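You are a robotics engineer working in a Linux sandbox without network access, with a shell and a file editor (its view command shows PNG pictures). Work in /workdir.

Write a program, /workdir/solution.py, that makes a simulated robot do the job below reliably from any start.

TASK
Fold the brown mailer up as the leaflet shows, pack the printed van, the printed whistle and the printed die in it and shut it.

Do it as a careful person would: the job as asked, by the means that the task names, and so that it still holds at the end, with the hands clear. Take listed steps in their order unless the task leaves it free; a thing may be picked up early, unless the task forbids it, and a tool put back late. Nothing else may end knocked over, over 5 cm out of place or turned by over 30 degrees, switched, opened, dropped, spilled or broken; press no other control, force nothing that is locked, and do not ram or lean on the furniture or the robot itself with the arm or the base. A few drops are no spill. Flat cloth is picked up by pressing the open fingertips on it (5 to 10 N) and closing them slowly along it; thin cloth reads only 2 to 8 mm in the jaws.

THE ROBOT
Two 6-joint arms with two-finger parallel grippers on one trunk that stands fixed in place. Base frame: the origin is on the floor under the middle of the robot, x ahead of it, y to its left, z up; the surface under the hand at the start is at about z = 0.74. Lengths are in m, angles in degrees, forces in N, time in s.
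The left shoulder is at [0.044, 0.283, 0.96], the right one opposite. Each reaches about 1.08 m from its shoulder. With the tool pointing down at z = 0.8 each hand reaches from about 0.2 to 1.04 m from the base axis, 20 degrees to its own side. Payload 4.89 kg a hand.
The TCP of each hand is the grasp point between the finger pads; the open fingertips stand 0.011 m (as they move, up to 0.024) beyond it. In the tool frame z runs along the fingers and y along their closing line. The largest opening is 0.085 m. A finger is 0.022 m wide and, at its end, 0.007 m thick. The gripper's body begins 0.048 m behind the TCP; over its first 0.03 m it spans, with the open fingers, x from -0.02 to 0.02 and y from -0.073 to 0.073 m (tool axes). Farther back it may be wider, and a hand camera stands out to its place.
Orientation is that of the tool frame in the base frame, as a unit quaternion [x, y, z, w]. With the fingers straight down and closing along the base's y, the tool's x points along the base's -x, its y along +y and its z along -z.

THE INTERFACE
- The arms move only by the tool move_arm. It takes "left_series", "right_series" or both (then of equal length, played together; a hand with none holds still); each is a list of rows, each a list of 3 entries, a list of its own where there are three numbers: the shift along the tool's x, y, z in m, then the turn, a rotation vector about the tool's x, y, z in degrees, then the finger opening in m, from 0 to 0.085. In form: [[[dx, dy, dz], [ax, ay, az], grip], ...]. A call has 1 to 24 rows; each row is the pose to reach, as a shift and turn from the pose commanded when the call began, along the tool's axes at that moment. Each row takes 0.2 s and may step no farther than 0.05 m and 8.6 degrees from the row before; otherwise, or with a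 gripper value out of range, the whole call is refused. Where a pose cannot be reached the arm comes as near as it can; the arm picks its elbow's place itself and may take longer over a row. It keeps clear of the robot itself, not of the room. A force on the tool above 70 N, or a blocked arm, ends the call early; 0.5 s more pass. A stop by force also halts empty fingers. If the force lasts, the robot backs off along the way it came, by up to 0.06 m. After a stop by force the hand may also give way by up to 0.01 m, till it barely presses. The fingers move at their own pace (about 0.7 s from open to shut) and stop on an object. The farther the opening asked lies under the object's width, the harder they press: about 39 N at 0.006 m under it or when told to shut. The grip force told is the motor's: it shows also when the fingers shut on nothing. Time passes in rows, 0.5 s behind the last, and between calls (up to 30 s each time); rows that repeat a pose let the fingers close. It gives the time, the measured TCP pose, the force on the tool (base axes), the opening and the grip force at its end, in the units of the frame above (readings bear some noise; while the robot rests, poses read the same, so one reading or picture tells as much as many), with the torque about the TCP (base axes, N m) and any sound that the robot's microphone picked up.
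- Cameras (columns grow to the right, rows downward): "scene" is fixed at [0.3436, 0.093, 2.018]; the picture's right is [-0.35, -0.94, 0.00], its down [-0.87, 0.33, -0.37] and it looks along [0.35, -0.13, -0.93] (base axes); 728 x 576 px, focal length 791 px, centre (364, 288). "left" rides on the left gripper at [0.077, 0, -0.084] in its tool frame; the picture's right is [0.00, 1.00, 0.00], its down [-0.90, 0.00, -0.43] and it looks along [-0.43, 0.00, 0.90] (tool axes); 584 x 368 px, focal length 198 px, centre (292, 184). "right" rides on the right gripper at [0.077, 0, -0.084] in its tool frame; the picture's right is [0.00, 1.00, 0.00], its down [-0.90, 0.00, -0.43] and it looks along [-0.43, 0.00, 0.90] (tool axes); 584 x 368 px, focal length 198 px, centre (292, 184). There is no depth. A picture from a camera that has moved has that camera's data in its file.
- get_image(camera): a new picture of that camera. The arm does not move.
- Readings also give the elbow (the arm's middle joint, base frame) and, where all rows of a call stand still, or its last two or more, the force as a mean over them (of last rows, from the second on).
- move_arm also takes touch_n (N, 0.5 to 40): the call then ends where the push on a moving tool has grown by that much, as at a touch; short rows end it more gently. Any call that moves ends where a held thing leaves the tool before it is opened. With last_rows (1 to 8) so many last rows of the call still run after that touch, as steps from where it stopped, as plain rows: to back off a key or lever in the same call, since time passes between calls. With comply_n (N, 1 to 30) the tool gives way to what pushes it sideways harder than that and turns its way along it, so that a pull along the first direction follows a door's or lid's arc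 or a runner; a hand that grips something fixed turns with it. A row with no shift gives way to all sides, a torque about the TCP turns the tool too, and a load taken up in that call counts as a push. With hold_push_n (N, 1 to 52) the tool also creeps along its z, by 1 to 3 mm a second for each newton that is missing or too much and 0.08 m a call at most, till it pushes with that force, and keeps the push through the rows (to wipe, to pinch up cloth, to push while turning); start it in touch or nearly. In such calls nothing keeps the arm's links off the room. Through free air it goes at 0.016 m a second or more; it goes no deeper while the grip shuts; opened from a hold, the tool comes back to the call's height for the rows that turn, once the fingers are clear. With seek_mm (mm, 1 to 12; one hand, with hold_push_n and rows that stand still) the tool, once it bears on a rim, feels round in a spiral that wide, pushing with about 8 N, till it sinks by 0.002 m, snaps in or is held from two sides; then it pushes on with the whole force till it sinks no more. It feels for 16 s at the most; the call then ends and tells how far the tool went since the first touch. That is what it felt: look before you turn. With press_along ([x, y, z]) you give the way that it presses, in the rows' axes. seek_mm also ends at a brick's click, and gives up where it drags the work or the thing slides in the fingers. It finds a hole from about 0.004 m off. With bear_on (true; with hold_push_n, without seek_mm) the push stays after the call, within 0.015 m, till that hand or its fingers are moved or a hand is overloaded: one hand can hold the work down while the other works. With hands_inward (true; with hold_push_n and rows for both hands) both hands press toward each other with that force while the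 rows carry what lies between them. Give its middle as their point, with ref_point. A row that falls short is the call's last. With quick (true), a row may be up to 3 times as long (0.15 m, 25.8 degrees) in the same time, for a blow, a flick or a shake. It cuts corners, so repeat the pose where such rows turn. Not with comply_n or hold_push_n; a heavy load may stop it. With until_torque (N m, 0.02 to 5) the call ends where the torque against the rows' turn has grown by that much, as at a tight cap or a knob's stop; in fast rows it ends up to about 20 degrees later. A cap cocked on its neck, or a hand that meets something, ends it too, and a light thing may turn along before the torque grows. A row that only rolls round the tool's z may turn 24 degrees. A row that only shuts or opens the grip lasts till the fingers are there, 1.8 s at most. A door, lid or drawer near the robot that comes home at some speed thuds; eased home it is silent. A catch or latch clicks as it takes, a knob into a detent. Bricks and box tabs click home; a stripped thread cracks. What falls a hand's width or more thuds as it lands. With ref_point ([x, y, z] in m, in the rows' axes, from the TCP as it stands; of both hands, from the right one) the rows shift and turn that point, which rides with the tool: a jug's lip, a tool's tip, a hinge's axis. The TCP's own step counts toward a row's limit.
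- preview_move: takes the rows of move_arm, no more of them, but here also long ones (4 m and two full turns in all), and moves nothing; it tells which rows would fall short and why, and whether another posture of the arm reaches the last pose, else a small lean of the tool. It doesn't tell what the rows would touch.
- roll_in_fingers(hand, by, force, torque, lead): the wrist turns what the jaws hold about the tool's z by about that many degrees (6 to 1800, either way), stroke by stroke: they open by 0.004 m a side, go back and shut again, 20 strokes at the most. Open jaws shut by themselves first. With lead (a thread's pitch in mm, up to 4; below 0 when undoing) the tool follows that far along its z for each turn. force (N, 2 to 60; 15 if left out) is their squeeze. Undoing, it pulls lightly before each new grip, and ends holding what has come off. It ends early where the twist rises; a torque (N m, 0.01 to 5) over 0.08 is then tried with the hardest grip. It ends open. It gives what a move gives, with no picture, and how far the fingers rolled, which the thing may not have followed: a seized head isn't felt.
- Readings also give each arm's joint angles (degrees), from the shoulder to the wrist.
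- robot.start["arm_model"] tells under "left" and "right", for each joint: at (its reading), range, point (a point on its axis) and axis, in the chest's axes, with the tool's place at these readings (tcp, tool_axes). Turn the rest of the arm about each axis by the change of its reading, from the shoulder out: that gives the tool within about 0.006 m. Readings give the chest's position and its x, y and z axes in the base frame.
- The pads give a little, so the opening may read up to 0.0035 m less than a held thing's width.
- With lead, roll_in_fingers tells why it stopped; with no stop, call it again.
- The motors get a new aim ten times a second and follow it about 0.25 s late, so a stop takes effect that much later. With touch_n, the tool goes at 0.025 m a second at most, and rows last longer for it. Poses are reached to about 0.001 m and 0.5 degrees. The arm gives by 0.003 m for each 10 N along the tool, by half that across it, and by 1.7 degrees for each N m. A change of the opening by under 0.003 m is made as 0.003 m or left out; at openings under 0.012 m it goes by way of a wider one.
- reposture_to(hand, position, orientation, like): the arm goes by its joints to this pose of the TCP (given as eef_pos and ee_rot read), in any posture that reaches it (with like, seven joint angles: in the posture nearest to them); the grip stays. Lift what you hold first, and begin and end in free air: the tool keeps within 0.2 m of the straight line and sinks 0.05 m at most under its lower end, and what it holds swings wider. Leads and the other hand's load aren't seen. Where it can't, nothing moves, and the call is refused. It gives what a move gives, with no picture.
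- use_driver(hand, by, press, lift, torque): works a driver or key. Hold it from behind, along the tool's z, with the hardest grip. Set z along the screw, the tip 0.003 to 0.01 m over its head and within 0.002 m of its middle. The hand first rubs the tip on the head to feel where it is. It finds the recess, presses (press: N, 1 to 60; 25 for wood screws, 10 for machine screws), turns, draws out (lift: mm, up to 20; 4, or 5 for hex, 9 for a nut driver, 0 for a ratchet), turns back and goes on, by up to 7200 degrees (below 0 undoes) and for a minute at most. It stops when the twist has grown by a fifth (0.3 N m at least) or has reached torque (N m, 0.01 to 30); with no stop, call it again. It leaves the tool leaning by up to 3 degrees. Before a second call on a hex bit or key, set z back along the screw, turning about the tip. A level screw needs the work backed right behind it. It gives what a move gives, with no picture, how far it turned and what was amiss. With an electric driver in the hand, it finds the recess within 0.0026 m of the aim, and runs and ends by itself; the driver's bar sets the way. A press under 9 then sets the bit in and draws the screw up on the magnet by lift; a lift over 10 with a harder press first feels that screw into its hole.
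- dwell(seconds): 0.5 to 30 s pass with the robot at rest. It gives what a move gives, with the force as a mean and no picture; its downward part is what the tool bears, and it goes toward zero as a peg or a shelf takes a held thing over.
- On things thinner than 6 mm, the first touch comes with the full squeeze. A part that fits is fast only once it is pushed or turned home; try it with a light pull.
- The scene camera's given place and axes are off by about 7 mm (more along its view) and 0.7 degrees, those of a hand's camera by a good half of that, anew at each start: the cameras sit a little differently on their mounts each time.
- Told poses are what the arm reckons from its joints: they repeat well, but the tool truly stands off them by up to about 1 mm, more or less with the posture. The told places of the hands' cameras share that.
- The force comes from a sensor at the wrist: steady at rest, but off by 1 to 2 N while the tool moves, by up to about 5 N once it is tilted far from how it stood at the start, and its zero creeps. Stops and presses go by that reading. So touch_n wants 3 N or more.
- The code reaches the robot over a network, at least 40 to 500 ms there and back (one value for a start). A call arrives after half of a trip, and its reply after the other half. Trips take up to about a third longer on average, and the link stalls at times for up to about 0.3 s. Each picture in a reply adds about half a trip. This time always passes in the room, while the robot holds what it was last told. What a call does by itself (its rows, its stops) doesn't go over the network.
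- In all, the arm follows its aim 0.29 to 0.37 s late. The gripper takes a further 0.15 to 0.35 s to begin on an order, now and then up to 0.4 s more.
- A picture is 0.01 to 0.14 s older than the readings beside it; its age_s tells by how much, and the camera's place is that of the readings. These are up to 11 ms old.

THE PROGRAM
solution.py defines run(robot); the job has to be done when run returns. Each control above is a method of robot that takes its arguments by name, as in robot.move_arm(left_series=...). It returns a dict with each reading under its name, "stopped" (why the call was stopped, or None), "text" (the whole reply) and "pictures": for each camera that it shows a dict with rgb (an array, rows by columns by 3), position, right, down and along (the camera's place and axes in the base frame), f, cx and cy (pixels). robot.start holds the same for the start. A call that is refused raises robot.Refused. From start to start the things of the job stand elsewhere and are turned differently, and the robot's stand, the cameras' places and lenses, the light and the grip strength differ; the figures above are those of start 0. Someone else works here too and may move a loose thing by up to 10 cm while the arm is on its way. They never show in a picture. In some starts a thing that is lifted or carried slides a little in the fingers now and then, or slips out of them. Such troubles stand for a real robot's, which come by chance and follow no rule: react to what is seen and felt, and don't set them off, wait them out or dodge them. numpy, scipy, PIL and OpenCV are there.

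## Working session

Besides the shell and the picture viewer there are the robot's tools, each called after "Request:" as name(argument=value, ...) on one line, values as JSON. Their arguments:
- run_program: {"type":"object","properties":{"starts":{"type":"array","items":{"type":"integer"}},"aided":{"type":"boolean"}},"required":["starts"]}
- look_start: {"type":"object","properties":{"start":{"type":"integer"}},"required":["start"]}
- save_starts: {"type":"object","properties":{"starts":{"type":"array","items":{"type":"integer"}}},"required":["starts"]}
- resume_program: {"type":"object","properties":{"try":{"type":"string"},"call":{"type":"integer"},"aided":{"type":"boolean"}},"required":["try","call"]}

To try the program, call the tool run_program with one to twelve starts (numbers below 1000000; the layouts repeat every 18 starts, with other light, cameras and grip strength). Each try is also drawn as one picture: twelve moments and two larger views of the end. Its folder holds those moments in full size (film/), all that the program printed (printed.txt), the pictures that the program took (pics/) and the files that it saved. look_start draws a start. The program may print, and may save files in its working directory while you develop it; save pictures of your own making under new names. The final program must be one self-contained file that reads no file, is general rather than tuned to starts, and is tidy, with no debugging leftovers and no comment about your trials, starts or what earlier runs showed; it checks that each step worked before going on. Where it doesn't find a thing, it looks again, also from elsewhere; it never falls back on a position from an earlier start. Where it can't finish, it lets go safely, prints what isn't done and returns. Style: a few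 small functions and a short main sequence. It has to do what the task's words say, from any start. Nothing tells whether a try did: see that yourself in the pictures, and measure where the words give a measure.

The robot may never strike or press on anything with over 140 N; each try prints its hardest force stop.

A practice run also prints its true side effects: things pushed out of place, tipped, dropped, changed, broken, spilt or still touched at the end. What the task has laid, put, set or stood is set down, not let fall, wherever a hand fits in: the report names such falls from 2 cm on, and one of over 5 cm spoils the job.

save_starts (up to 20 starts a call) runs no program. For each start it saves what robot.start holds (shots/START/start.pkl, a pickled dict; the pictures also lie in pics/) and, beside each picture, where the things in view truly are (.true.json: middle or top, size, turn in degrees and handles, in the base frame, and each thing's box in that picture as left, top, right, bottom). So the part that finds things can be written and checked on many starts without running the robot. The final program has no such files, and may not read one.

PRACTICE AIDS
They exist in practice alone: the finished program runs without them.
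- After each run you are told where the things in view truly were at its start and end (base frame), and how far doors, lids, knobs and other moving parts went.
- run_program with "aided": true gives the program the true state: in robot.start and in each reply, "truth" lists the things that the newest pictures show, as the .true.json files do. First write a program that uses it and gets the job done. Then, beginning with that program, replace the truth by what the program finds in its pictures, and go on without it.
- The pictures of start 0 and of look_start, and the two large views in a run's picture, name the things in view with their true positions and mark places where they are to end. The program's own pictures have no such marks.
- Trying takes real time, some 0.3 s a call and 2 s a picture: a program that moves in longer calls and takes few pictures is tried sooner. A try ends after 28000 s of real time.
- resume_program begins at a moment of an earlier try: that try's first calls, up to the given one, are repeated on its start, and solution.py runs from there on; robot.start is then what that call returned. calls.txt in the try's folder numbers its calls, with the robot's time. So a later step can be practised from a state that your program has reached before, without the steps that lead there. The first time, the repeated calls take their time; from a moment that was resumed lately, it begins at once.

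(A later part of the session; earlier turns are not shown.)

```bash
cd /workdir; cat src/4_folding.py src/5_main.py
```

```text
# ---------------------------------------------------------------- folding

def pushing(point, normal, lean, spin):
    """Where the shut fingertips stand when their foremost edge is on the face through the point."""
    R = tool_axes(lean, spin)
    return point + normal * (1.5 + 11 * abs(normal @ R[:, 0]) + 4.5 * abs(normal @ R[:, 1]))


def wall_way(box, end, x, angle, lean, spin=0):
    """The shut fingers behind the front (end -1) or back (end 1) wall, which stands at the angle."""
    along, normal = end * Y * cos(angle) + Z * sin(angle), end * Y * sin(angle) - Z * cos(angle)
    fingers = tool_axes(lean, spin)[:, 2]
    overhang = max(0, 12 * (normal @ fingers) / max(0.3, abs(along @ fingers)))
    return box.way(pushing((x, end * 51.5, 1.5) + 45 * along, normal, lean, spin) + overhang * normal, lean, spin)


def feel_table(arms, side, spot):
    """Sets the fingertips just clear of the table."""
    spot = within_reach(side, shifted(spot, 40 * Z))
    arms.go(side, spot, shifted(spot, -28 * Z))
    arms.touch(side, 20)
    arms.go(side, shifted(arms.aim[side], 3 * Z), shifted(arms.aim[side], 0.6 * Z), rest=2)


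def press_edge(arms, side, outward, radius, force):
    """Presses the fingers' side on a flap's edge, so that it follows them up.

    Returns the way round the crease at that radius, by angle and by how much nearer to the crease and lower it runs.
    """
    start = arms.press(side, -outward, force, arms.force(side))
    return lambda angle, nearer=0, lower=0: shifted(
        start, ((radius - nearer) * cos(angle) - radius) * outward + ((radius - nearer) * sin(angle) - lower) * Z)


def let_go(arms, side, *ways):
    arms.go(side, shifted(arms.aim[side], 8 * Z), shifted(arms.aim[side], 22 * Z), *ways)


def raise_lid(arms, box):
    """Lifts the lid by the tuck flap's edge, takes it again from lower down and slides down its back."""
    feel_table(arms, 1, box.way((30, 276, 0), spin=170))
    level = arms.aim[1][2] - 11 * sin(-arms.aim[1][4])
    arc = press_edge(arms, 1, box.R @ Y, 151, 8)
    arms.go(1, *[arc(a, a / 40) for a in (1, 2, 4, 7, *range(10, 35, 3))], rest=1)
    show(arms, 1, "raised", "scene")  #dev
    arms.go(1, arc(28), arc(21, -3), arc(12, -8), arc(3, -8), arc(3, -2), rest=1)
    arms.go(1, *[arc(a, 1, 16) for a in range(10, 91, 4)], box.way((30, 70, 125), spin=170), box.way((30, 45, 105), spin=170))
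    show(arms, 1, "up", "scene")  #dev
    arms.go(1, *[box.way((30, y, z), spin=170) for y, z in ((90, 45), (126, 15), (126, level))], step=12, rest=2)
    show(arms, 1, "root", "scene")  #dev


def fold_back_wall(arms, box):
    def behind(angle, lean, spin):
        return wall_way(box, 1, 30, angle, lean, spin)

    arms.move({-1: [box.way((-100, -60, 110), (-20, -40)), *[box.way((15, -28, z), (-20, -52)) for z in (60, 20)]],
               1: [box.way((60, 200, 80), spin=90)]})
    arms.hold(-1, 22)
    show(arms, -1, "hold")  #dev
    raise_lid(arms, box)
    arc = press_edge(arms, 1, box.R @ Y, 59, 10)
    arms.go(1, *[arc(a, min(a / 25, 2), max(0, a - 45) / 3) for a in (2, 4, 7, *range(10, 91, 4))], rest=1)
    show(arms, 1, "90", "scene")  #dev
    arms.go(1, *[behind(a, (np.interp(a, [90, 120], [0, 10]), 0), 170) for a in np.linspace(100, 180, 18)], rest=2)
    show(arms, 1, "top", "scene")  #dev
    arms.go(1, *[behind(a, (10, np.interp(a, [70, 110, 150], [30, 20, 0])), 165) for a in np.linspace(180, 70, 18)],
            box.way((100, 140, 60), (25, 20), 150), box.way((220, 100, 150), (10, 0), 120))
    let_go(arms, -1, box.way((-60, -60, 120), (-20, -10)))


def fold_front_wall(arms, box):
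    def behind(angle):
        return wall_way(box, -1, 25, angle, (20, np.interp(angle, [90, 160], [-45, -30])))

    expect(front=None, **{"front ear": None})  #dev
    arms.move({-1: [box.way(tip, (-26, -8)) for tip in ((-60, 0, 120), (0, 20, 70), (0, 20, 15))],
               1: [box.way((30, -150, z), (20, -45)) for z in (60, -20)]})
    arms.hold(-1, 20)
    show(arms, -1, "hold")  #dev
    arms.go(1, *map(behind, np.linspace(-15, 177, 37)), rest=2)
    show(arms, 1, "top", "scene")  #dev
    arms.go(1, *map(behind, np.linspace(177, 65, 18)), box.way((100, -120, 100), (10, -20)))
    let_go(arms, -1, box.way((0, 0, 70), (-26, -8)), box.way((-100, -20, 130), (-10, -10)))


def hold_floor(arms, box, spot=(-10, -7), spin=-45, force=18):
    """The hand across from box.side stands on the mailer's floor."""
    arms.go(-box.side, *[box.way((*spot, z), (-14, 0), spin) for z in (130, 15)])
    arms.hold(-box.side, force)
    show(arms, -box.side, "hold")  #dev


def leave_floor(arms, box):
    let_go(arms, -box.side, shifted(arms.aim[-box.side], 105 * Z), box.way((-150, -60, 170), (-10, -10)))


def ear_way(box, end, angle):
    """The shut fingers low behind an ear that stands at the angle to its wall."""
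    along, normal = np.array([cos(angle), -end * sin(angle), 0]), np.array([sin(angle), end * cos(angle), 0])
    poses = {1: [(40, 15, 90), (40, 10, 90), (35, 0, 90), (25, -12, 70), (20, -25, 30), (12, -28, 0)],
             -1: [(10, -20, 0), (15, -20, 0), (22, -15, 0), (25, -5, 0), (20, 5, 0), (10, 12, 0)]}[end]
    *lean, spin = (np.interp(angle, [-60, 0, 45, 90, 130, 175], values) for values in zip(*poses))
    point = (80, end * 53, 15) + along * np.interp(angle, [20, 60], [39, 34])
    return box.way(pushing(point, normal, lean, spin), lean, spin)


def fold_ears(arms, box):
    side = box.side
    hold_floor(arms, box, (-20, -5), -60, 15)
    arms.go(side, box.way((190, -40, 120), (20, -10)))
    for end in (1, -1):
        first, spin = ear_way(box, end, -60), 45 + 45 * end
        arms.go(side, box.way((170, end * 70, 70), (30, 0), spin), shifted(first, box.R @ (35, end * 10, 30)), first)
        expect(**{("front ear", "back ear")[end > 0]: None}, side=side)  #dev
        arms.go(side, *[ear_way(box, end, a) for a in np.linspace(-50, 172, 24)], rest=2)
        show(arms, side, "top", "scene")  #dev
        arms.go(side, *[ear_way(box, end, a) for a in np.linspace(172, 60, 12)], box.way((140, end * 20, 50), (30, 0), spin))
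        expect(**{("front ear", "back ear")[end > 0]: 88}, side=side)  #dev
    arms.go(side, box.way((170, -60, 150), (10, -10)))
    leave_floor(arms, box)


def square_walls(arms, box):
    """Folding the ears pushes the walls outward; this stands them up again."""
    hold_floor(arms, box)
    angles = (50, 60, 70, 80, 90, 94, 94, 94, 70, 50)
    back = [box.way((190, 120, 110), (20, 15)), box.way((60, 125, 50), (15, 28))]
    front = box.way((150, -100, 110), (15, -10))
    arms.go(box.side, *back, *[wall_way(box, 1, 45, a, (15, 28)) for a in angles], *back[::-1])
    arms.go(box.side, front, *[wall_way(box, -1, 45, a, (15, -20)) for a in angles], front)
    leave_floor(arms, box)


def raise_side_flap(arms, box):
    """Lifts the side flap by its edge, then pushes it up from behind till the outer wall stands."""
    def behind(angle):
        radius = np.interp(angle, [10, 35, 100], [119, 110, 104])
        tip = 92.3 + radius * cos(angle), -10, max(6, radius * sin(angle) - 14)
        return box.way(tip, (np.interp(angle, [10, 60], [15, 25]), 0), 90)

    side = box.side
    hold_floor(arms, box)
    expect(outer=None, top=None, inner=None, side=side)  #dev
    feel_table(arms, side, box.way((220, -22, 0), spin=90))
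    arc = press_edge(arms, side, box.R @ X, 60, 8)
    arms.go(side, *[arc(a, a / 30) for a in (2, 5, *range(10, 51, 5))], rest=1)
    show(arms, side, "raised", "scene")  #dev
    arms.go(side, arc(40), arc(30, -4), arc(20, -10), box.way((220, -10, 12), (15, 0), 90))
    arms.go(side, *map(behind, range(10, 111, 5)), rest=1)
    arms.go(side, *map(behind, range(100, 49, -10)), box.way((185, -10, 75), (25, 0), 90), box.way((190, -40, 150), (15, -10)))
    leave_floor(arms, box)


def on_inner_wall(box, angle):
    """The shut fingers on the inner wall, folded down by the angle. They rise at the end to ease its tab over the floor."""
    along, normal = -X * cos(angle) - Z * sin(angle), Z * cos(angle) - X * sin(angle)
    point = (76.8, -12, 61.5) + along * np.interp(angle, [20, 55, 65, 90], [42, 47, 47, 38])
    return box.way(pushing(point, normal, (-20, 0), -90), (-20, 0), -90)


def astride_top(box, x, z, gap):
    """The leaning fingers astride the side wall's top, with the upper fingertip at x, z."""
    return box.way((x + gap / 2 * cos(50), -6, z - gap / 2 * sin(50)), (50, 0), 0, gap)


def seat_tab(arms, box, force, zero):
    """One hand works the inner wall up against the ears; the other then presses the wall's top down."""
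    side, outward = box.side, box.R @ X
    arms.go(side, astride_top(box, 70, 58, 25), step=4, rest=1)
    arms.press(-side, outward, 13, zero[-side])
    arms.shift(-side, 6 * Z + outward, step=3, rest=2)
    show(arms, -side, "worked", "scene")  #dev
    arms.shift(-side, -8 * Z, step=3, rest=1)
    arms.press(-side, outward, 7, zero[-side])
    arms.press(side, -Z, force, zero[side])
    show(arms, side, "pressed", "scene"); show(arms, -side, "pressed")  #dev


def fold_side(arms, box):
    """One hand stands the side wall up and folds its top, then the other leaves the floor and sweeps the inner wall in."""
    side, clicks = box.side, arms.clicks
    hold_floor(arms, box)
    expect(outer=None, top=None, inner=None, side=side)  #dev
    arms.go(side, box.way((200, -10, 110), (30, 0)), astride_top(box, 165, 62, 32), rest=2)
    zero = {side: arms.force(side)}
    over = (128, 62, 32), (100, 73, 32), (78, 75, 32), (67, 66, 32), (70, 58, 27), (72, 55, 22)
    arms.go(side, *[astride_top(box, *spot) for spot in over], step=15, rest=1)
    show(arms, side, "over", "scene")  #dev
    let_go(arms, -side, shifted(arms.aim[-side], 85 * Z), on_inner_wall(box, -10))
    zero[-side] = arms.force(-side)
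    arms.go(-side, *[on_inner_wall(box, a) for a in range(0, 91, 5)], rest=1)
    show(arms, side, "rolled", "scene"); show(arms, -side, "rolled")  #dev
    for force in (30, 33, 37, 42):
        home = arms.clicks > clicks
        seat_tab(arms, box, force, zero)
        if home:
            break
    arms.go(side, astride_top(box, 72, 55, 25), step=4)
    arms.go(-side, *[on_inner_wall(box, a) for a in range(80, -31, -20)], box.way((-150, -60, 170), (-10, -10)))
    arms.go(side, astride_top(box, 70, 72, 40), astride_top(box, 110, 90, 32), box.way((170, -30, 130), (20, -10)))
    if arms.clicks == clicks:
        raise Failed("its tab did not click home")


# ---------------------------------------------------------------- the lid

def wing_way(box, angle):
    """The shut fingers behind a wing that stands at the angle to the upright lid."""
    along, normal = np.array([cos(angle), -sin(angle), 0]), np.array([sin(angle), cos(angle), 0])
    leans = [(45, 10), (45, 8), (48, 0), (48, -15), (40, -30), (28, -40)]
    lean = [np.interp(angle, [-30, 0, 45, 90, 130, 180], values) for values in zip(*leans)]
    return box.way(pushing((72, 54, 118) + 36 * along, normal, lean, 0), lean)


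def fold_wing(arms, box):
    """One hand holds the lid from above while the other folds the wing."""
    def over_lid(y, z, gap):
        return box.way((0, y, z), spin=-90, gap=gap)

    side, first = box.side, wing_way(box, -30)
    expect(lid=None, tuck=None)  #dev
    arms.go(-side, box.way((-100, 0, 235), spin=-45, gap=60), over_lid(66, 235, 60), over_lid(66, 190, 60),
            over_lid(54, 190, 40), over_lid(54, 146, 30), step=25)
    arms.go(-side, over_lid(54, 146, 0), rest=4)
    show(arms, -side, "pinched")  #dev
    expect(lid=0, wing=None, side=side)  #dev
    arms.go(side, box.way((170, 40, 130), (35, 0)), shifted(first, box.R @ (40, 5, 0)), first)
    arms.go(side, *[wing_way(box, a) for a in np.linspace(-20, 177, 21)], rest=2)
    show(arms, side, "top", "scene")  #dev
    arms.go(side, *[wing_way(box, a) for a in np.linspace(177, 65, 12)], box.way((170, -40, 150), (20, -10)))
    arms.go(-side, over_lid(54, 146, 30), over_lid(54, 235, 30), box.way((-170, -30, 235), (-10, -10)))


def lid_corner(lid):
    """Where the tuck flap joins the lid, when that is folded by the angle."""
    return np.array([0, 51.5 - 99.6 * sin(lid), 59.5 + 99.6 * cos(lid)])


def tuck_point(lid, tuck, distance):
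    return lid_corner(lid) + distance * np.array([0, -sin(lid + tuck), cos(lid + tuck)])


def hold_wall(arms, box):
    """The left hand stands on the left wall."""
    arms.go(-1, *[box.way((-81, 5, z), (-32, 0)) for z in (130, 75)])
    arms.hold(-1, 20)
    show(arms, -1, "hold")  #dev


def fold_tuck(arms, box):
    def on_tuck(lid, tuck, distance=12, gap=0):
        return box.way(tuck_point(lid, tuck, distance), (0, -lid - tuck), 90, gap)

    hold_wall(arms, box)
    expect(lid=None, tuck=None, wing=None)  #dev
    arms.go(1, box.way((100, 0, 235), spin=45, gap=50), box.way((0, 54, 235), spin=90, gap=50), on_tuck(0, 0, 30, 50),
            on_tuck(0, 0, gap=20), step=25)
    arms.go(1, on_tuck(0, 0), rest=4)
    show(arms, 1, "pinched")  #dev
    arms.go(1, *[on_tuck(-0.3 * a, a) for a in range(10, 121, 10)], rest=2)
    arms.go(1, *[on_tuck(5 - 0.3 * a, a) for a in range(110, 59, -10)], on_tuck(-13, 60, gap=30), on_tuck(-13, 60, 75, 30),
            box.way((170, -30, 235), (10, -10), 30))
    let_go(arms, -1)


def shut_lid(arms, box):
    """Brings the lid down, bending the tuck flap in between two fingertips, and presses it home."""
    def behind_lid(lid):
        return box.way(lid_corner(lid) + (0, -20, 4), (0, 25), 90, 50)

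    def over_corner(lid, tuck, on_tuck=28):
        a = lid_corner(lid) + 28 * np.array([0, sin(lid), -cos(lid)]) + 1.5 * np.array([0, cos(lid), sin(lid)])
        b = tuck_point(lid, tuck, on_tuck) + 1.5 * np.array([0, cos(lid + tuck), sin(lid + tuck)])
        return box.way((a + b) / 2, (0, np.degrees(np.arctan2(a[2] - b[2], a[1] - b[1])) * -1), 90, np.linalg.norm(a - b))

    hold_wall(arms, box)
    expect(lid=None, tuck=None, wing=None)  #dev
    arms.go(1, box.way((120, -20, 240), (0, -10), 60, 50), box.way((0, 20, 240), (0, -20), 90, 50),
            box.way((0, 85, 200), (0, 15), 90, 50), *map(behind_lid, (-28, -15, 0, 15)), over_corner(35, 68), rest=2)
    arms.go(1, over_corner(45, 80), over_corner(50, 105), over_corner(53, 125), step=15, rest=3)
    show(arms, 1, "53", "scene")  #dev
    arms.go(1, over_corner(60, 125), over_corner(66, 123), over_corner(72, 118, 24), step=15, rest=2)
    show(arms, 1, "72", "scene")  #dev
    arms.go(1, box.way((0, -20, 120), (0, -10), 90, 45), box.way((0, -30, 120), spin=90), rest=3)
    arms.go(1, box.way((0, -34, 75), spin=90), step=10)
    arms.go(1, box.way((0, -36, 58), spin=90), step=4, rest=3)
    show(arms, 1, "home", "scene")  #dev
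    arms.go(1, box.way((0, -36, 110), spin=90), box.way((150, -60, 170), (10, -10)))
    let_go(arms, -1)


# ---------------------------------------------------------------- the job

def each_side(name, angle):
    return {(name, side): angle for side in HANDS}


def side_wall(side):
    return {("outer", side): 90, ("top", side): 90, ("inner", side): 90, "front": 88, "back": 88}


# Each step of the leaflet: its name, what does it, on which side, and the angles at which it leaves the creases.
FOLDING = [
    ("raising the back wall", fold_back_wall, 1, {"back": 84, "lid": -4, "tuck": 0, **each_side("back ear", -30)}),
    ("raising the front wall", fold_front_wall, 1, {"front": 82, **each_side("front ear", -30)}),
    ("folding the right ears", fold_ears, 1, {("back ear", 1): 88, ("front ear", 1): 88, "front": 74, "back": 74}),
    ("folding the left ears", fold_ears, -1, {("back ear", -1): 88, ("front ear", -1): 88, "front": 74, "back": 74}),
    ("squaring the walls", square_walls, 1, {"front": 82, "back": 83}),
    ("raising the right wall", raise_side_flap, 1, {("outer", 1): 44, ("inner", 1): 20}),
    ("rolling the right wall over", fold_side, 1, side_wall(1)),
    ("raising the left wall", raise_side_flap, -1, {("outer", -1): 44, ("inner", -1): 20}),
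    ("rolling the left wall over", fold_side, -1, side_wall(-1)),
]
SHUTTING = [
    ("folding the right wing", fold_wing, 1, {("wing", 1): 91, "lid": 0}),
    ("folding the left wing", fold_wing, -1, {("wing", -1): 91, "lid": 0}),
    ("folding the tuck flap", fold_tuck, 1, {"tuck": 59, "lid": -7}),
    ("shutting the lid", shut_lid, 1, {"tuck": 89, "lid": 90}),
]


def work_through(arms, box, folds, steps):
    """Does each step, and again until the pictures show its creases as they should be."""
    for name, step, side, result in steps:
        before, folds = folds, {**folds, **result}
        halfway = {crease: (before.get(crease, 0) + angle) / 2 for crease, angle in folds.items()}
        for _ in range(3):
            log("==", name); expect(box=box, folds=before)  #dev
            try:
                step(arms, box.seen_from(side))
            except Failed as trouble:
                log("TROUBLE", arms.n, trouble)  #dev
                print(f"Trouble in {name}: {trouble}")
                arms.withdraw()
            expect(box=box, folds=folds)  #dev
            box, seen, _ = inspect(arms, box, [folds, halfway, before])
            if all(abs(seen.get(crease, 0) - angle) < 20 for crease, angle in result.items()):
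                break
        else:
            raise Failed(f"{name} did not work")
    return box, folds


def pack(arms, box, folds):
    """Puts the items in one by one, until the pictures show them all inside."""
    for _ in range(9):
        box, _, views = inspect(arms, box, [folds])
        name = next((name for name in ITEMS if not lies_inside(views, box, name)), None)
        if name is None:
            return box
        put(arms, name, look_for(arms, name, box, views), lambda side, offset: route_into(arms, box, name, side, offset))
    raise Failed(f"the {name} could not be packed")


def run(robot):
    arms = Arms(robot)
    to_do = ["folding the mailer up", "packing it", "shutting it"]
    try:
        box, folds = work_through(arms, bring_to_edge(arms), {}, FOLDING)
        to_do.pop(0)
        box = pack(arms, box, folds)
        to_do.pop(0)
        work_through(arms, box, folds, SHUTTING)
        log("DONE")  #dev
    except Failed as trouble:
        log("FAILED", arms.n, trouble); arms.views("scene", "left", "right")  #dev
        arms.withdraw()
        print(f"Not done: {', '.join(to_do)} ({trouble}).")
```

```bash
cd /workdir; cat src/2_vision.py
```

```text
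# ---------------------------------------------------------------- the mailer's shape

def symmetric(half):
    return np.array(half + [(-x, y) for x, y in half[::-1]])


def pair(name, parent, x, outline):
    return {(name, side): ((parent, side) if parent in ("outer", "top") else parent, side * x * X, -side * Y,
                           np.array(outline) * (side, 1)) for side in HANDS}


# Each panel of the flat blank, from the middle of its floor with the lid toward +y:
# the panel that it hangs on, a point on that crease, the crease's axis, and its outline.
PANELS = {
    "floor": (None, 0 * X, X, symmetric([(83.3, -51.5), (83.3, 51.5)])),
    "front": ("floor", -51.5 * Y, -X, symmetric([(80, -108.5), (80, -51.5)])),
    "back": ("floor", 51.5 * Y, X, symmetric([(80, 51.5), (80, 109.5)])),
    "lid": ("back", 109.5 * Y, X, symmetric([(72, 109.5), (72, 209)])),
    "tuck": ("lid", 209 * Y, X, symmetric([(67, 209), (67, 245), (61.5, 255.5), (50, 260.5)])),
    **pair("front ear", "front", 80, [(80, -54.5), (127, -55.5), (127, -91), (101, -105), (80, -107)]),
    **pair("back ear", "back", 80, [(80, 54.5), (127, 55.5), (127, 92), (101, 106), (80, 108)]),
    **pair("outer", "floor", 83.3, [(83.3, -53), (141.3, -53), (141.3, 53), (83.3, 53)]),
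    **pair("top", "outer", 141.3, [(141.3, -51), (148.1, -51), (148.1, 51), (141.3, 51)]),
    **pair("inner", "top", 148.1, [(148.1, -49), (204.5, -46), (204.5, 46), (148.1, 49)]),
    **pair("wing", "lid", 72, [(72, 111.5), (85, 116), (100, 128), (120, 153), (120, 186), (72, 202)]),
}


def panel_corners(folds):
    """The corners of both faces of each panel, for the given angles of the creases."""
    frames, corners = {None: (np.eye(3), 1.5 * Z)}, []
    for name, (parent, point, axis, outline) in PANELS.items():
        (R0, t0), R = frames[parent], rot(axis * folds.get(name, 0))
        R, t = frames[name] = R0 @ R, t0 + R0 @ (point - R @ point)
        corners.append(np.array([(x, y, z) for z in (-1.5, 1.5) for x, y in outline]) @ R.T + t)
    return corners


# ---------------------------------------------------------------- seeing

CELL = 4
MAP = np.stack(np.broadcast_arrays(np.arange(-560, 640, CELL), np.arange(280, 1360, CELL)[:, None], 0), -1)
CAMERA_SPREAD = np.array([5, 5, 9, 0.6, 0.6, 0.6])
# For each item: its strongest colour channel, by how much that leads, and its length, width and height.
ITEMS = {"van": (2, 0.15, (53, 23, 20)), "whistle": (0, 0.7, (59, 22, 17)), "die": (1, 0.12, (20, 20, 20))}


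class View:
    """One picture. Its error is how the camera truly sits on its mount: a shift and a turn in the camera's axes."""

    def __init__(self, camera, picture, error):
        self.camera, self.error, self.f = camera, error, picture["f"]
        self.eye = 1000 * (np.array(picture["position"]) - TABLE) @ TO_BASE
        self.axes = TO_BASE.T @ np.column_stack([picture[axis] for axis in ("right", "down", "along")])
        self.centre = np.array([picture["cx"], picture["cy"]]) - 0.5
        self.logs = np.log(cv2.GaussianBlur(np.float32(picture["rgb"]), (0, 0), 0.7) + 8)
        self.brown = self.logs @ np.float32([2, -1, -1])

    def pixels(self, points):
        seen = ((points - self.eye) @ self.axes - self.error[:3]) @ rot(self.error[3:])
        return self.centre + self.f * seen[..., :2] / np.maximum(seen[..., 2:], 20)

    def points(self, pixels, height):
        eye = self.eye + self.axes @ self.error[:3]
        rays = np.c_[(pixels - self.centre) / self.f, np.ones(len(pixels))] @ (self.axes @ rot(self.error[3:])).T
        return eye + rays * (height - eye[2]) / np.minimum(rays[:, 2:], -0.01)


def sample(image, pixels):
    return map_coordinates(image, [pixels[..., 1], pixels[..., 0]], order=1, cval=np.nan)


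def cells(points):
    return np.int32(np.round((points - MAP[0, 0])[..., :2] / CELL))


def covered(panels):
    """The cells of the table's map that lie under the given panels."""
    mask = np.zeros(MAP.shape[:2], np.uint8)
    for corners in panels:
        cv2.fillConvexPoly(mask, cv2.convexHull(cells(corners)), 1)
    return mask


def table_edge(view):
    """How far ahead the table begins: where the dark floor gives way to it."""
    ahead = np.arange(450.0, 760)
    light = sample(view.logs[..., 1], view.pixels(np.stack(np.broadcast_arrays(MAP[0, 60:220, 0], ahead[:, None], 0), -1)))
    rise = np.clip(np.nan_to_num(light[6:] - light[:-6]), -1, 1).mean(1)
    if rise.max() < 0.1:
        raise Failed("the table's edge is not to be seen")
    return ahead[3 + np.convolve(rise, np.ones(5), "same").argmax()]


def search_mailer(view, folds, turns):
    """The rough place of the mailer: where its shape is brownest against a rim round it."""
    brown = sample(view.brown, view.pixels(MAP))
    brown = np.float32(np.clip(np.nan_to_num(brown - np.nanmedian(brown[80:200, 80:250])), -0.1, 0.6))
    found, panels = [], panel_corners(folds)
    for turn in turns:
        trial = Place(*MAP[100, 140, :2], turn)
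        shape = covered(view.points(view.pixels(trial.point(corners)), 0) for corners in panels)[20:181, 60:221]
        rim = cv2.dilate(shape, np.ones((11, 11))) - shape
        kernel = np.float32(shape / shape.sum() - rim / rim.sum())
        _, score, _, (column, row) = cv2.minMaxLoc(cv2.filter2D(brown, -1, kernel, borderType=cv2.BORDER_CONSTANT))
        found.append((score, *MAP[row, column, :2], turn))
    return Place(*max(found)[1:])


def silhouette(view, panels):
    """Spots along the outline that the panels show in a view: weights on the corners, pixels and outward normals."""
    cover, spots, first = np.zeros(view.brown.shape, np.float32), [], 0
    corners = np.vstack(panels)
    pixels = view.pixels(corners)
    for panel in panels:
        hull = first + cv2.convexHull(np.float32(pixels[first:first + len(panel)]), returnPoints=False)[:, 0]
        cv2.fillConvexPoly(cover, np.int32(pixels[hull] * 8), 1, shift=3)
        for a, b in zip(hull, np.roll(hull, -1)):
            edge, count = pixels[b] - pixels[a], int(np.linalg.norm(corners[b] - corners[a]) / 6)
            for share in (np.arange(count) + 0.5) / max(count, 1):
                weights = np.zeros(len(corners))
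                weights[[a, b]] = 1 - share, share
                spots.append((weights, np.array([edge[1], -edge[0]]) / (np.linalg.norm(edge) + 1e-9)))
        first += len(panel)
    weights, normals = map(np.array, zip(*spots))
    pixels = view.pixels(weights @ corners)
    free = (sample(cover, pixels + 3 * normals) == 0) & (sample(cover, pixels + 5 * normals) == 0)
    return weights[free], pixels[free], normals[free]


def card_edges(view, pixels, normals, search):
    """How far out along each normal the brown of the card ends; nan where no such edge shows."""
    steps = np.arange(-search - 2, search + 2.1, 0.5)
    profiles = sample(view.brown, pixels[:, None] + steps[:, None] * normals[:, None])
    drop = np.nan_to_num(sliding_window_view(profiles, 9, axis=1) @ np.array([1, 2, 2, 1, 0, -1, -2, -2, -1]) / 6)
    best = np.clip(drop.argmax(1), 1, drop.shape[1] - 2)
    before, peak, after = (drop[np.arange(len(drop)), best + k] for k in (-1, 0, 1))
    offset = steps[best + 4] + 0.25 * (after - before) / np.maximum(2 * peak - before - after, 1e-6)
    return np.where((peak > 0.12) & (peak >= np.maximum(before, after)), offset, np.nan)


def fit_mailer(views, box, folds, loose=(), calibrate=False):
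    """Fits the mailer's place, its loose creases and, if asked, the cameras' errors to the outlines in the views.

    Returns the place, the creases' angles and the share of the outline that was found where the fit has it.
    """
    errors = {view.camera: view.error for view in views} if calibrate else {}
    known = np.r_[box.origin[:2], box.turn, [folds[name] for name in loose]]
    prior = np.r_[known, np.zeros(6 * len(errors))]
    spread = np.concatenate([[100] * 3, [15] * len(loose)] + [CAMERA_SPREAD * (1 if c == "scene" else 0.6) for c in errors])

    def panels(x):
        for error, value in zip(errors.values(), x[len(known):].reshape(-1, 6)):
            error[:] = value
        return [Place(*x[:3]).point(corners) for corners in panel_corners({**folds, **dict(zip(loose, x[3:]))})]

    def misses(x):
        corners = np.vstack(panels(x))
        return np.concatenate([((view.pixels(weights @ corners) - pixels) * normals).sum(1) - found
                               for view, (weights, pixels, normals), found in zip(views, spots, edges)])

    def costs(x):
        miss = np.nan_to_num(misses(x)) / (search / 4)
        return np.r_[search / 6 * np.sign(miss) * np.sqrt(np.log1p(miss ** 2)), (x - prior) / spread]

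    x = np.concatenate([known, *errors.values()])
    for search in (14, 9, 6, 4, 3):
        spots = [silhouette(view, panels(x)) for view in views]
        edges = [card_edges(view, pixels, normals, search) for view, (_, pixels, normals) in zip(views, spots)]
        x = least_squares(costs, x, x_scale=np.minimum(spread, 3), max_nfev=8).x
    match = np.mean(np.abs(np.nan_to_num(misses(x), nan=9)) < 2)
    fit_mailer.last = spots, misses(x)  #dev
    return Place(x[0], x[1], wrap(x[2])), {**folds, **dict(zip(loose, x[3:]))}, match


def recognise(views, box, states):
    """The mailer's place and creases that fit best, starting from each of the states; the first is the likeliest."""
    fits = []
    for k, folds in enumerate(states):
        for guess in (box, search_mailer(views[0], folds, box.turn + np.arange(-45, 46, 5))):
            place, creases, match = fit_mailer(views, guess, folds, list(folds))
            fits.append((match + 0.03 * (k == 0), place, creases))
    log("   fits", [round(float(f[0]), 2) for f in fits])  #dev
    match, place, creases = max(fits, key=lambda fit: fit[0])
    return (place, creases) if match > 0.72 else None


def item_blobs(view, name):
    channel, lead, _ = ITEMS[name]
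    mask = np.uint8(view.logs[..., channel] - np.delete(view.logs, channel, 2).max(2) > lead)
    mask = cv2.morphologyEx(mask, cv2.MORPH_CLOSE, np.ones((3, 3)))
    return [blob for blob in cv2.findContours(mask, cv2.RETR_EXTERNAL, cv2.CHAIN_APPROX_NONE)[0] if cv2.contourArea(blob) > 25]


def lies_inside(views, box, name):
    """Whether a view shows the item between the mailer's walls."""
    spots = [box.local(view.points(blob[:, 0], 15)).mean(0) for view in views for blob in item_blobs(view, name)]
    log("   inside?", name, [s[:2].round().tolist() for s in spots if abs(s[0]) < 120 and abs(s[1]) < 90])  #dev
    return any(abs(x) < 70 and abs(y) < 48 for x, y, _ in spots)


def find_item(view, name):
    """The item's place, with y along its length, and the point to grip it by; None if the view does not show it."""
    (length, width, height), found = ITEMS[name][2], []
    for blob in item_blobs(view, name):
        foot, top = (cv2.convexHull(np.float32(view.points(blob[:, 0], z)[:, :2])) for z in (3, height - 3))
        area, footprint = cv2.intersectConvexConvex(foot, top)
        if area > 100:
            (x, y), sides, turn = cv2.minAreaRect(footprint)
            miss = abs(max(sides) - length) + abs(min(sides) - width)
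            if miss < 16 and -450 < x < 560 and 500 < y < 1150:
                turn = wrap(turn + 90 * (sides[0] > sides[1]), 180 if length > width else 90)
                found.append((miss, Place(x, y, turn), blob))
    if not found:
        return None
    _, place, blob = min(found, key=lambda entry: entry[0])
    find_item.last = _  #dev
    filled = cv2.drawContours(np.zeros(view.brown.shape, np.uint8), [blob], 0, 1, -1)
    bulk = cv2.moments(cv2.distanceTransform(filled, cv2.DIST_L2, 5) ** 3)
    thickest = view.points(np.array([[bulk["m10"], bulk["m01"]]]) / bulk["m00"], height / 2)[0]
    return place, place.point(place.local(thickest) * Y)
```

```bash
cd /workdir; cat src/3_handling.py src/9_dev.py; cat mk.sh last.sh; ls dev; ls runs | tail -20
```

```text
# ---------------------------------------------------------------- looking

STATION_X = 20


def step_back(arms, box):
    """Takes both hands to where their cameras see the mailer and they don't hide it from the scene camera."""
    arms.move({side: [box.seen_from(side).way((190, -90, 170), (10, -10))] for side in HANDS}, rest=1)
    return arms.views("scene", "left", "right")


def find_blank(arms, station):
    """The flat blank's place; the cameras are set right by its outline, seen from two sides."""
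    for _ in range(3):
        views = step_back(arms, station)
        box = fit_mailer(views[:1], search_mailer(views[0], {}, range(-180, 180, 5)), {}, calibrate=True)[0]
        box, _, match = fit_mailer(views, box, {}, calibrate=True)
        report(arms, "blank", box, {}, match, views)  #dev
        if match > 0.6:
            return box, views
        station = Place(STATION_X, station.origin[1] - 60)
    raise Failed("the flat mailer was not found")


def calibrate(arms, box, views):
    arms.move({side: [box.seen_from(side).way((150, 100, 100), (0, 0), 150)] for side in HANDS}, rest=1)
    box, _, match = fit_mailer(views + arms.views("left", "right"), box, {}, calibrate=True)
    report(arms, "calibrated", box, {}, match); log("   errors", {k: v.round(2).tolist() for k, v in arms.errors.items()})  #dev
    if match < 0.6:
        raise Failed("the cameras disagree about the mailer's place")
    return box


def inspect(arms, box, states):
    """The mailer's place and creases, and the views that show them."""
    for shift in ((0, 0), (0, -40), (0, 40)):
        views = step_back(arms, Place(*(box.origin[:2] + shift), box.turn))
        found = recognise(views, box, states)
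        if found:
            report(arms, "", *found, 1)  #dev
            return (*found, views)
    raise Failed("the mailer is not to be seen in any shape that it should have")


def look_for(arms, name, station, views):
    """The item's place and grip point, from the views at hand, or else from new ones at several places."""
    for shift in (None, (0, 0), (0, 200), (150, 200), (-150, 200)):
        for view in step_back(arms, Place(*(station.origin[:2] + shift))) if shift else views:
            found = find_item(view, name)
            if found:
                return found
    raise Failed(f"the {name} was not found")


# ---------------------------------------------------------------- the items

def grip_way(side, item, point, gap, height=0):
    """The fingers either side of the item, as near to the table as their lean allows."""
    return above_table(side, np.r_[point[:2], height + 2.5, -np.clip(point[0] / 4 - 90, 0, 20), -12, item.turn, gap])


def pick(arms, side, name, item, point):
    """Grips the item, looking again on the way down. Returns its middle as seen from the hand, or None."""
    arms.go(side, shifted(arms.aim[side], 70 * Z), grip_way(side, item, point, 52, 230))
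    for height in (110, 45, 45, 45):
        arms.go(side, grip_way(side, item, point, 52, height), rest=1)
        found = find_item(arms.views(HANDS[side])[0], name)
        log("   over", name, height, found and (found[0].origin.round(1), round(found[0].turn), round(find_item.last, 1)), truth(arms, name))  #dev
        if not found:
            return None
        moved, turn = np.linalg.norm(found[1] - point), item.turn
        item, point = found
        item = Place(*item.origin[:2], turn + wrap(item.turn - turn, 90 if name == "die" else 180))
        if height < 100 and moved < 8:
            break
    width = ITEMS[name][2][1]
    arms.go(side, grip_way(side, item, point, 52, 24))
    low = grip_way(side, item, point, 52)
    arms.go(side, low, touch_n=6)
    if arms.aim[side][2] > low[2] + 5:
        return None
    arms.go(side, grip_way(side, item, point, width + 10, arms.aim[side][2] - low[2]))
    arms.go(side, np.r_[arms.aim[side][:6], width - 10], rest=4)
    show(arms, side, "gripped")  #dev
    return item.local(item.origin + item.origin - point) if arms.gap(side) > width - 7 else None


def carry(arms, side, ways):
    """Carries what the hand holds through the ways and sets it down where they end, or where the hand is stopped."""
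    grip, width = arms.aim[side][6], arms.gap(side)
    with suppress(Failed):
        arms.go(side, shifted(arms.aim[side], 42 * Z), *[np.r_[way[:6], grip] for way in ways], carrying=True, rest=1)
    show(arms, side, "carried")  #dev
    if arms.gap(side) > width - 7:
        arms.shift(side, -(arms.aim[side][2] + 2) * Z, touch_n=3, carrying=True)
        show(arms, side, "down")  #dev
        arms.go(side, np.r_[shifted(arms.aim[side], 0.5 * Z)[:6], width + 9], rest=3)


def put(arms, name, found, route):
    """Takes the item along route(side, offset), where the offset is from the grip to the item's middle."""
    side = 1 if found[1][0] > 0 else -1
    offset = pick(arms, side, name, *found)
    if offset is not None:
        carry(arms, side, route(side, offset))
    clear = shifted(arms.aim[side], (100 - arms.aim[side][2]) * np.array([*sin(arms.aim[side][3:5]), 1]))
    arms.go(side, clear, shifted(clear, 130 * Z))


def distance_to(mask):
    return CELL * cv2.distanceTransform(np.uint8(mask == 0), cv2.DIST_L2, 5)


def bare_table(view):
    """The cells of the map round which the view shows nothing but table."""
    light = sample(view.logs[..., 1], view.pixels(MAP))
    light = np.nan_to_num(light - np.nanmedian(light[90:180, 60:240]), nan=-9)
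    return distance_to((cv2.morphologyEx(light, cv2.MORPH_GRADIENT, np.ones((3, 3))) > 0.3) | (np.abs(light) > 0.7)) > 60


def free_spot(views, room, near, station):
    """The nearest bare spot, on the same side of the table, that is out of the blank's way."""
    x, y = MAP[..., 0], MAP[..., 1] - station.origin[1]
    handy = (-350 < x) & (x < 400) & (x * np.sign(near[0]) > 100) & (y > 20) & (y < 310)
    spots = MAP[handy & (room > 80) & np.any([bare_table(view) for view in views], axis=0)]
    if not len(spots):
        raise Failed("there is no free spot on the table")
    return spots[np.linalg.norm(spots - near, axis=1).argmin()]


def clear_way(arms, course, views):
    """Puts one item aside that lies in the blank's way. False if none does."""
    room = distance_to(covered(place.point(corners) for place in course[::3] for corners in panel_corners({})))
    for name in ITEMS:
        found = look_for(arms, name, course[-1], views)
        if room[tuple(cells(found[0].origin)[::-1])] < 40 + ITEMS[name][2][0] / 3:
            spot = free_spot(views, room, found[1], course[-1])
            log("park", name, found[0].origin.round(), spot)  #dev
            put(arms, name, found, lambda side, _: [np.r_[spot[:2], height, arms.aim[side][3:]] for height in (50, 20)])
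            return True
    return False


PACKED = {"van": ((22, 16), -14), "whistle": ((-22, 14), -14), "die": ((8, -27), 0)}


def route_into(arms, box, name, side, offset):
    """Low over the table to the mailer's side, over its wall and down inside."""
    spot, lean = PACKED[name]
    grip = np.r_[spot, 0] - offset
    behind = np.clip(box.local(arms.aim[side][:3])[1], -15, 220)
    outside = [(side * 215, behind, 50), (side * 170, -15, 50), (side * 150, -15, 95), (grip[0], -10, 95)]
    inside = [(grip[0], grip[1] + (z - 24) * sin(lean), z) for z in (70, 24)]
    return [box.way(tip, (0, -12)) for tip in outside] + [box.way(tip, (0, lean)) for tip in inside]


# ---------------------------------------------------------------- bringing the blank to the table's edge

# Where the right hand may press on the blank, on an ear or an outer wall; the left hand presses opposite.
PRESS_SPOTS = np.array([(side * x, y, 0) for side in HANDS for x, y in ((120, 0), (102, 78), (102, -78))])


def course_to(box, station):
    """The places that the blank passes: to the middle of the table, round, and on to the station."""
    via = station.point(min(85, 1.4 * abs(box.turn)) * Y)[:2]
    stops = np.array([(*box.origin[:2], box.turn), (*via, box.turn), (*via, np.clip(box.turn, -60, 60)), (*station.origin[:2], 0)])
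    poses = [np.linspace(a, b, int(np.abs((b - a) / (3, 3, 1.3)).max()) + 2)[1:] for a, b in zip(stops, stops[1:])]
    return [box] + [Place(*pose) for pose in np.vstack(poses)]


def slide(arms, course):
    """Wipes the blank along the course with both hands, as far as they stay side by side and over the table."""
    def stretch(spot):
        spans = [place.R @ spot for place in course]
        return np.argmin([x > 0.5 * abs(y) and place.origin[1] - abs(y) > course[-1].origin[1] - 40
                          for place, (x, y, _) in zip(course, spans)] + [False])

    def ways(places, *heights):
        return {side: [above_table(side, place.way(side * spot + height * Z, spin=-(course[0].turn + course[-1].turn) / 2))
                       for place in places for height in heights] for side in HANDS}

    spot = max(PRESS_SPOTS, key=stretch)
    course = course[:stretch(spot)]
    arms.move(ways(course[:1], 110), rest=1)
    box, _, match = fit_mailer(arms.views("left", "right"), course[0], {})
    report(arms, "hover", box, {}, match)  #dev
    if match > 0.4 and np.linalg.norm(box.point(spot) - course[0].point(spot)) < 12:
        arms.move(ways(course[:1], 25))
        if not arms.move(ways(course[:1], 6), touch_n=8):
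            arms.move(ways(course[:1], 3, 0.5, -2, -2))
            show(arms, 1, "pressing"); show(arms, -1, "pressing")  #dev
            arms.move(ways(course, -2), rest=2)
            show(arms, 1, "slid"); show(arms, -1, "slid")  #dev
    arms.move({side: [shifted(arms.aim[side], height * Z) for height in (9, 100)] for side in HANDS})


def bring_to_edge(arms):
    """Lays the blank with its front wall over the table's edge, with the items out of its way."""
    box, views = find_blank(arms, Place(STATION_X, 645))
    station = Place(STATION_X, table_edge(views[0]) + 60)
    log("edge", station.origin[1] - 60)  #dev
    for _ in range(16):
        course = course_to(box, station)
        if not clear_way(arms, course, views):
            if np.abs((box.origin - station.origin) / (12, 5, 1)).max() < 1 and abs(box.turn) < 2:
                return calibrate(arms, box, views)
            slide(arms, course)
        box, views = find_blank(arms, station)
    raise Failed("the mailer could not be brought to the table's edge")

np.set_printoptions(suppress=True, linewidth=220)
def log(*a):
    with open("log.txt", "a") as f: print(*a, file=f)
def text(arms):
    with open("texts.txt", "a") as f: print(arms.n, arms.reply["text"], file=f)
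    if "heard" in arms.reply["text"]: log("   ", arms.n, [l for l in arms.reply["text"].split("\n") if "heard" in l])
def note(arms, r):
    for t in r.get("truth", []) or []: arms.T[t["name"].replace("brown mailer ", "")] = dict(t, n=arms.n)
def _views(self, *cameras):
    out = []
    for c in cameras:
        r = self.robot.get_image(camera=c); self.n += 1; note(self, r); ("heard" in r["text"]) and log("    heard in picture", self.n); out.append(View(c, r["pictures"][c], self.errors[c]))
    return out
Arms.views = _views
def truth(arms, name):
    m = arms.T.get("printed " + name); return m and f"true {-m['centre'][1] * 1000:.0f} {m['centre'][0] * 1000:.0f} {m['centre'][2] * 1000 - 740:.0f} {wrap(m['yaw'], 180):.0f} tilt {m['tilt']}"
def state(arms, n):
    m = arms.T.get("brown mailer")
    if not m: return ""
    return " ".join("".join(w[0] for w in k.split()) + f"={t['now']:.0f}" + ("" if t["n"] > n else "?") for k, t in sorted(arms.T.items()) if "now" in t and abs(t["now"]) > 0.5) + \
        f" | {-m['centre'][1] * 1000:.0f} {m['centre'][0] * 1000:.0f} {wrap(m['yaw'] + 90):.0f} tilt {m['tilt']}" + ("" if m["n"] > n else "?")
def short(k): return k[0] if isinstance(k, str) else "rl"[k[1] < 0] + "".join(w[0] for w in k[0].split())
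def report(arms, tag, box, folds, match, views=()):
    log(f"[{arms.n}] t={arms.reply['clock']} SEEN {box.origin[:2].round(1)} {box.turn:.1f} m={match:.2f}", " ".join(f"{short(k)}={v:.0f}" for k, v in folds.items()))
    if arms.T: log("     true", state(arms, arms.n - 3))
def show(arms, side, tag, *cams):
    m = arms.measured(side, arms.aim[side][6])
    log(f"[{arms.n}] {tag} {HANDS[side][0]} {np.round(m[:5])} e={np.round(m[:3] - arms.aim[side][:3], 1)} F={np.round(arms.force(side))} w={arms.gap(side):.1f}", (arms.reply["stopped"] or "")[:40])
    if cams and arms.T and PEEK:
        n = arms.n; arms.views(*cams); log("     ", state(arms, n))
PEEK = True
STATE = {}
def expect(box=None, folds=None, side=0, **k):
    if box: STATE.clear(); STATE.update(folds, box=box)
    for name, v in k.items():
        for key in ([name] if name in PANELS else [(name, s) for s in HANDS if side in (0, s)]): STATE[key] = v
#!/bin/sh
# ./mk.sh [extra file] : development build;  ./mk.sh final : the stripped program
if [ "$1" = final ]; then cat src/[1-5]*.py | grep -v '#dev' > solution.py
else cat src/[1-5]*.py src/9_dev.py ${1:+dev/$1.py} | grep -v "${SKIP:-#dev2}" > solution.py; fi
#!/bin/sh
d=$(ls -d runs/* | tail -1); echo $d; [ "$d" = "$(cat /tmp/lastrun 2>/dev/null)" ] && { echo "(no new run)"; exit; }; echo $d > /tmp/lastrun; cut -c1-${1:-240} $d/log.txt; tail -5 $d/printed.txt
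aid.py
core.py
dry.py
dry2.py
e1.py
e2.py
e3.py
e4.py
e5.py
e6.py
e7.py
e8.py
e9.py
f1.py
f2.py
f3.py
f4.py
f5.py
g1.py
g1x.py
g2.py
hyp.py
kin.py
lib.py
model.py
mont.py
r1.py
r2.py
rect.py
res.py
slot.py
st.py
steps.py
sum.py
t1.py
t2.py
t3.py
t4.py
t5.py
tx.py
vision.py
vt.py
044_start7
045_start7
046_start7
047_start7
048_start108
048_start110
048_start113
048_start117
049_start108
050_start108
051_start108
052_start108
053_start108
054_start108
055_start108
056_start108
057_start110
057_start113
057_start115
057_start117
```

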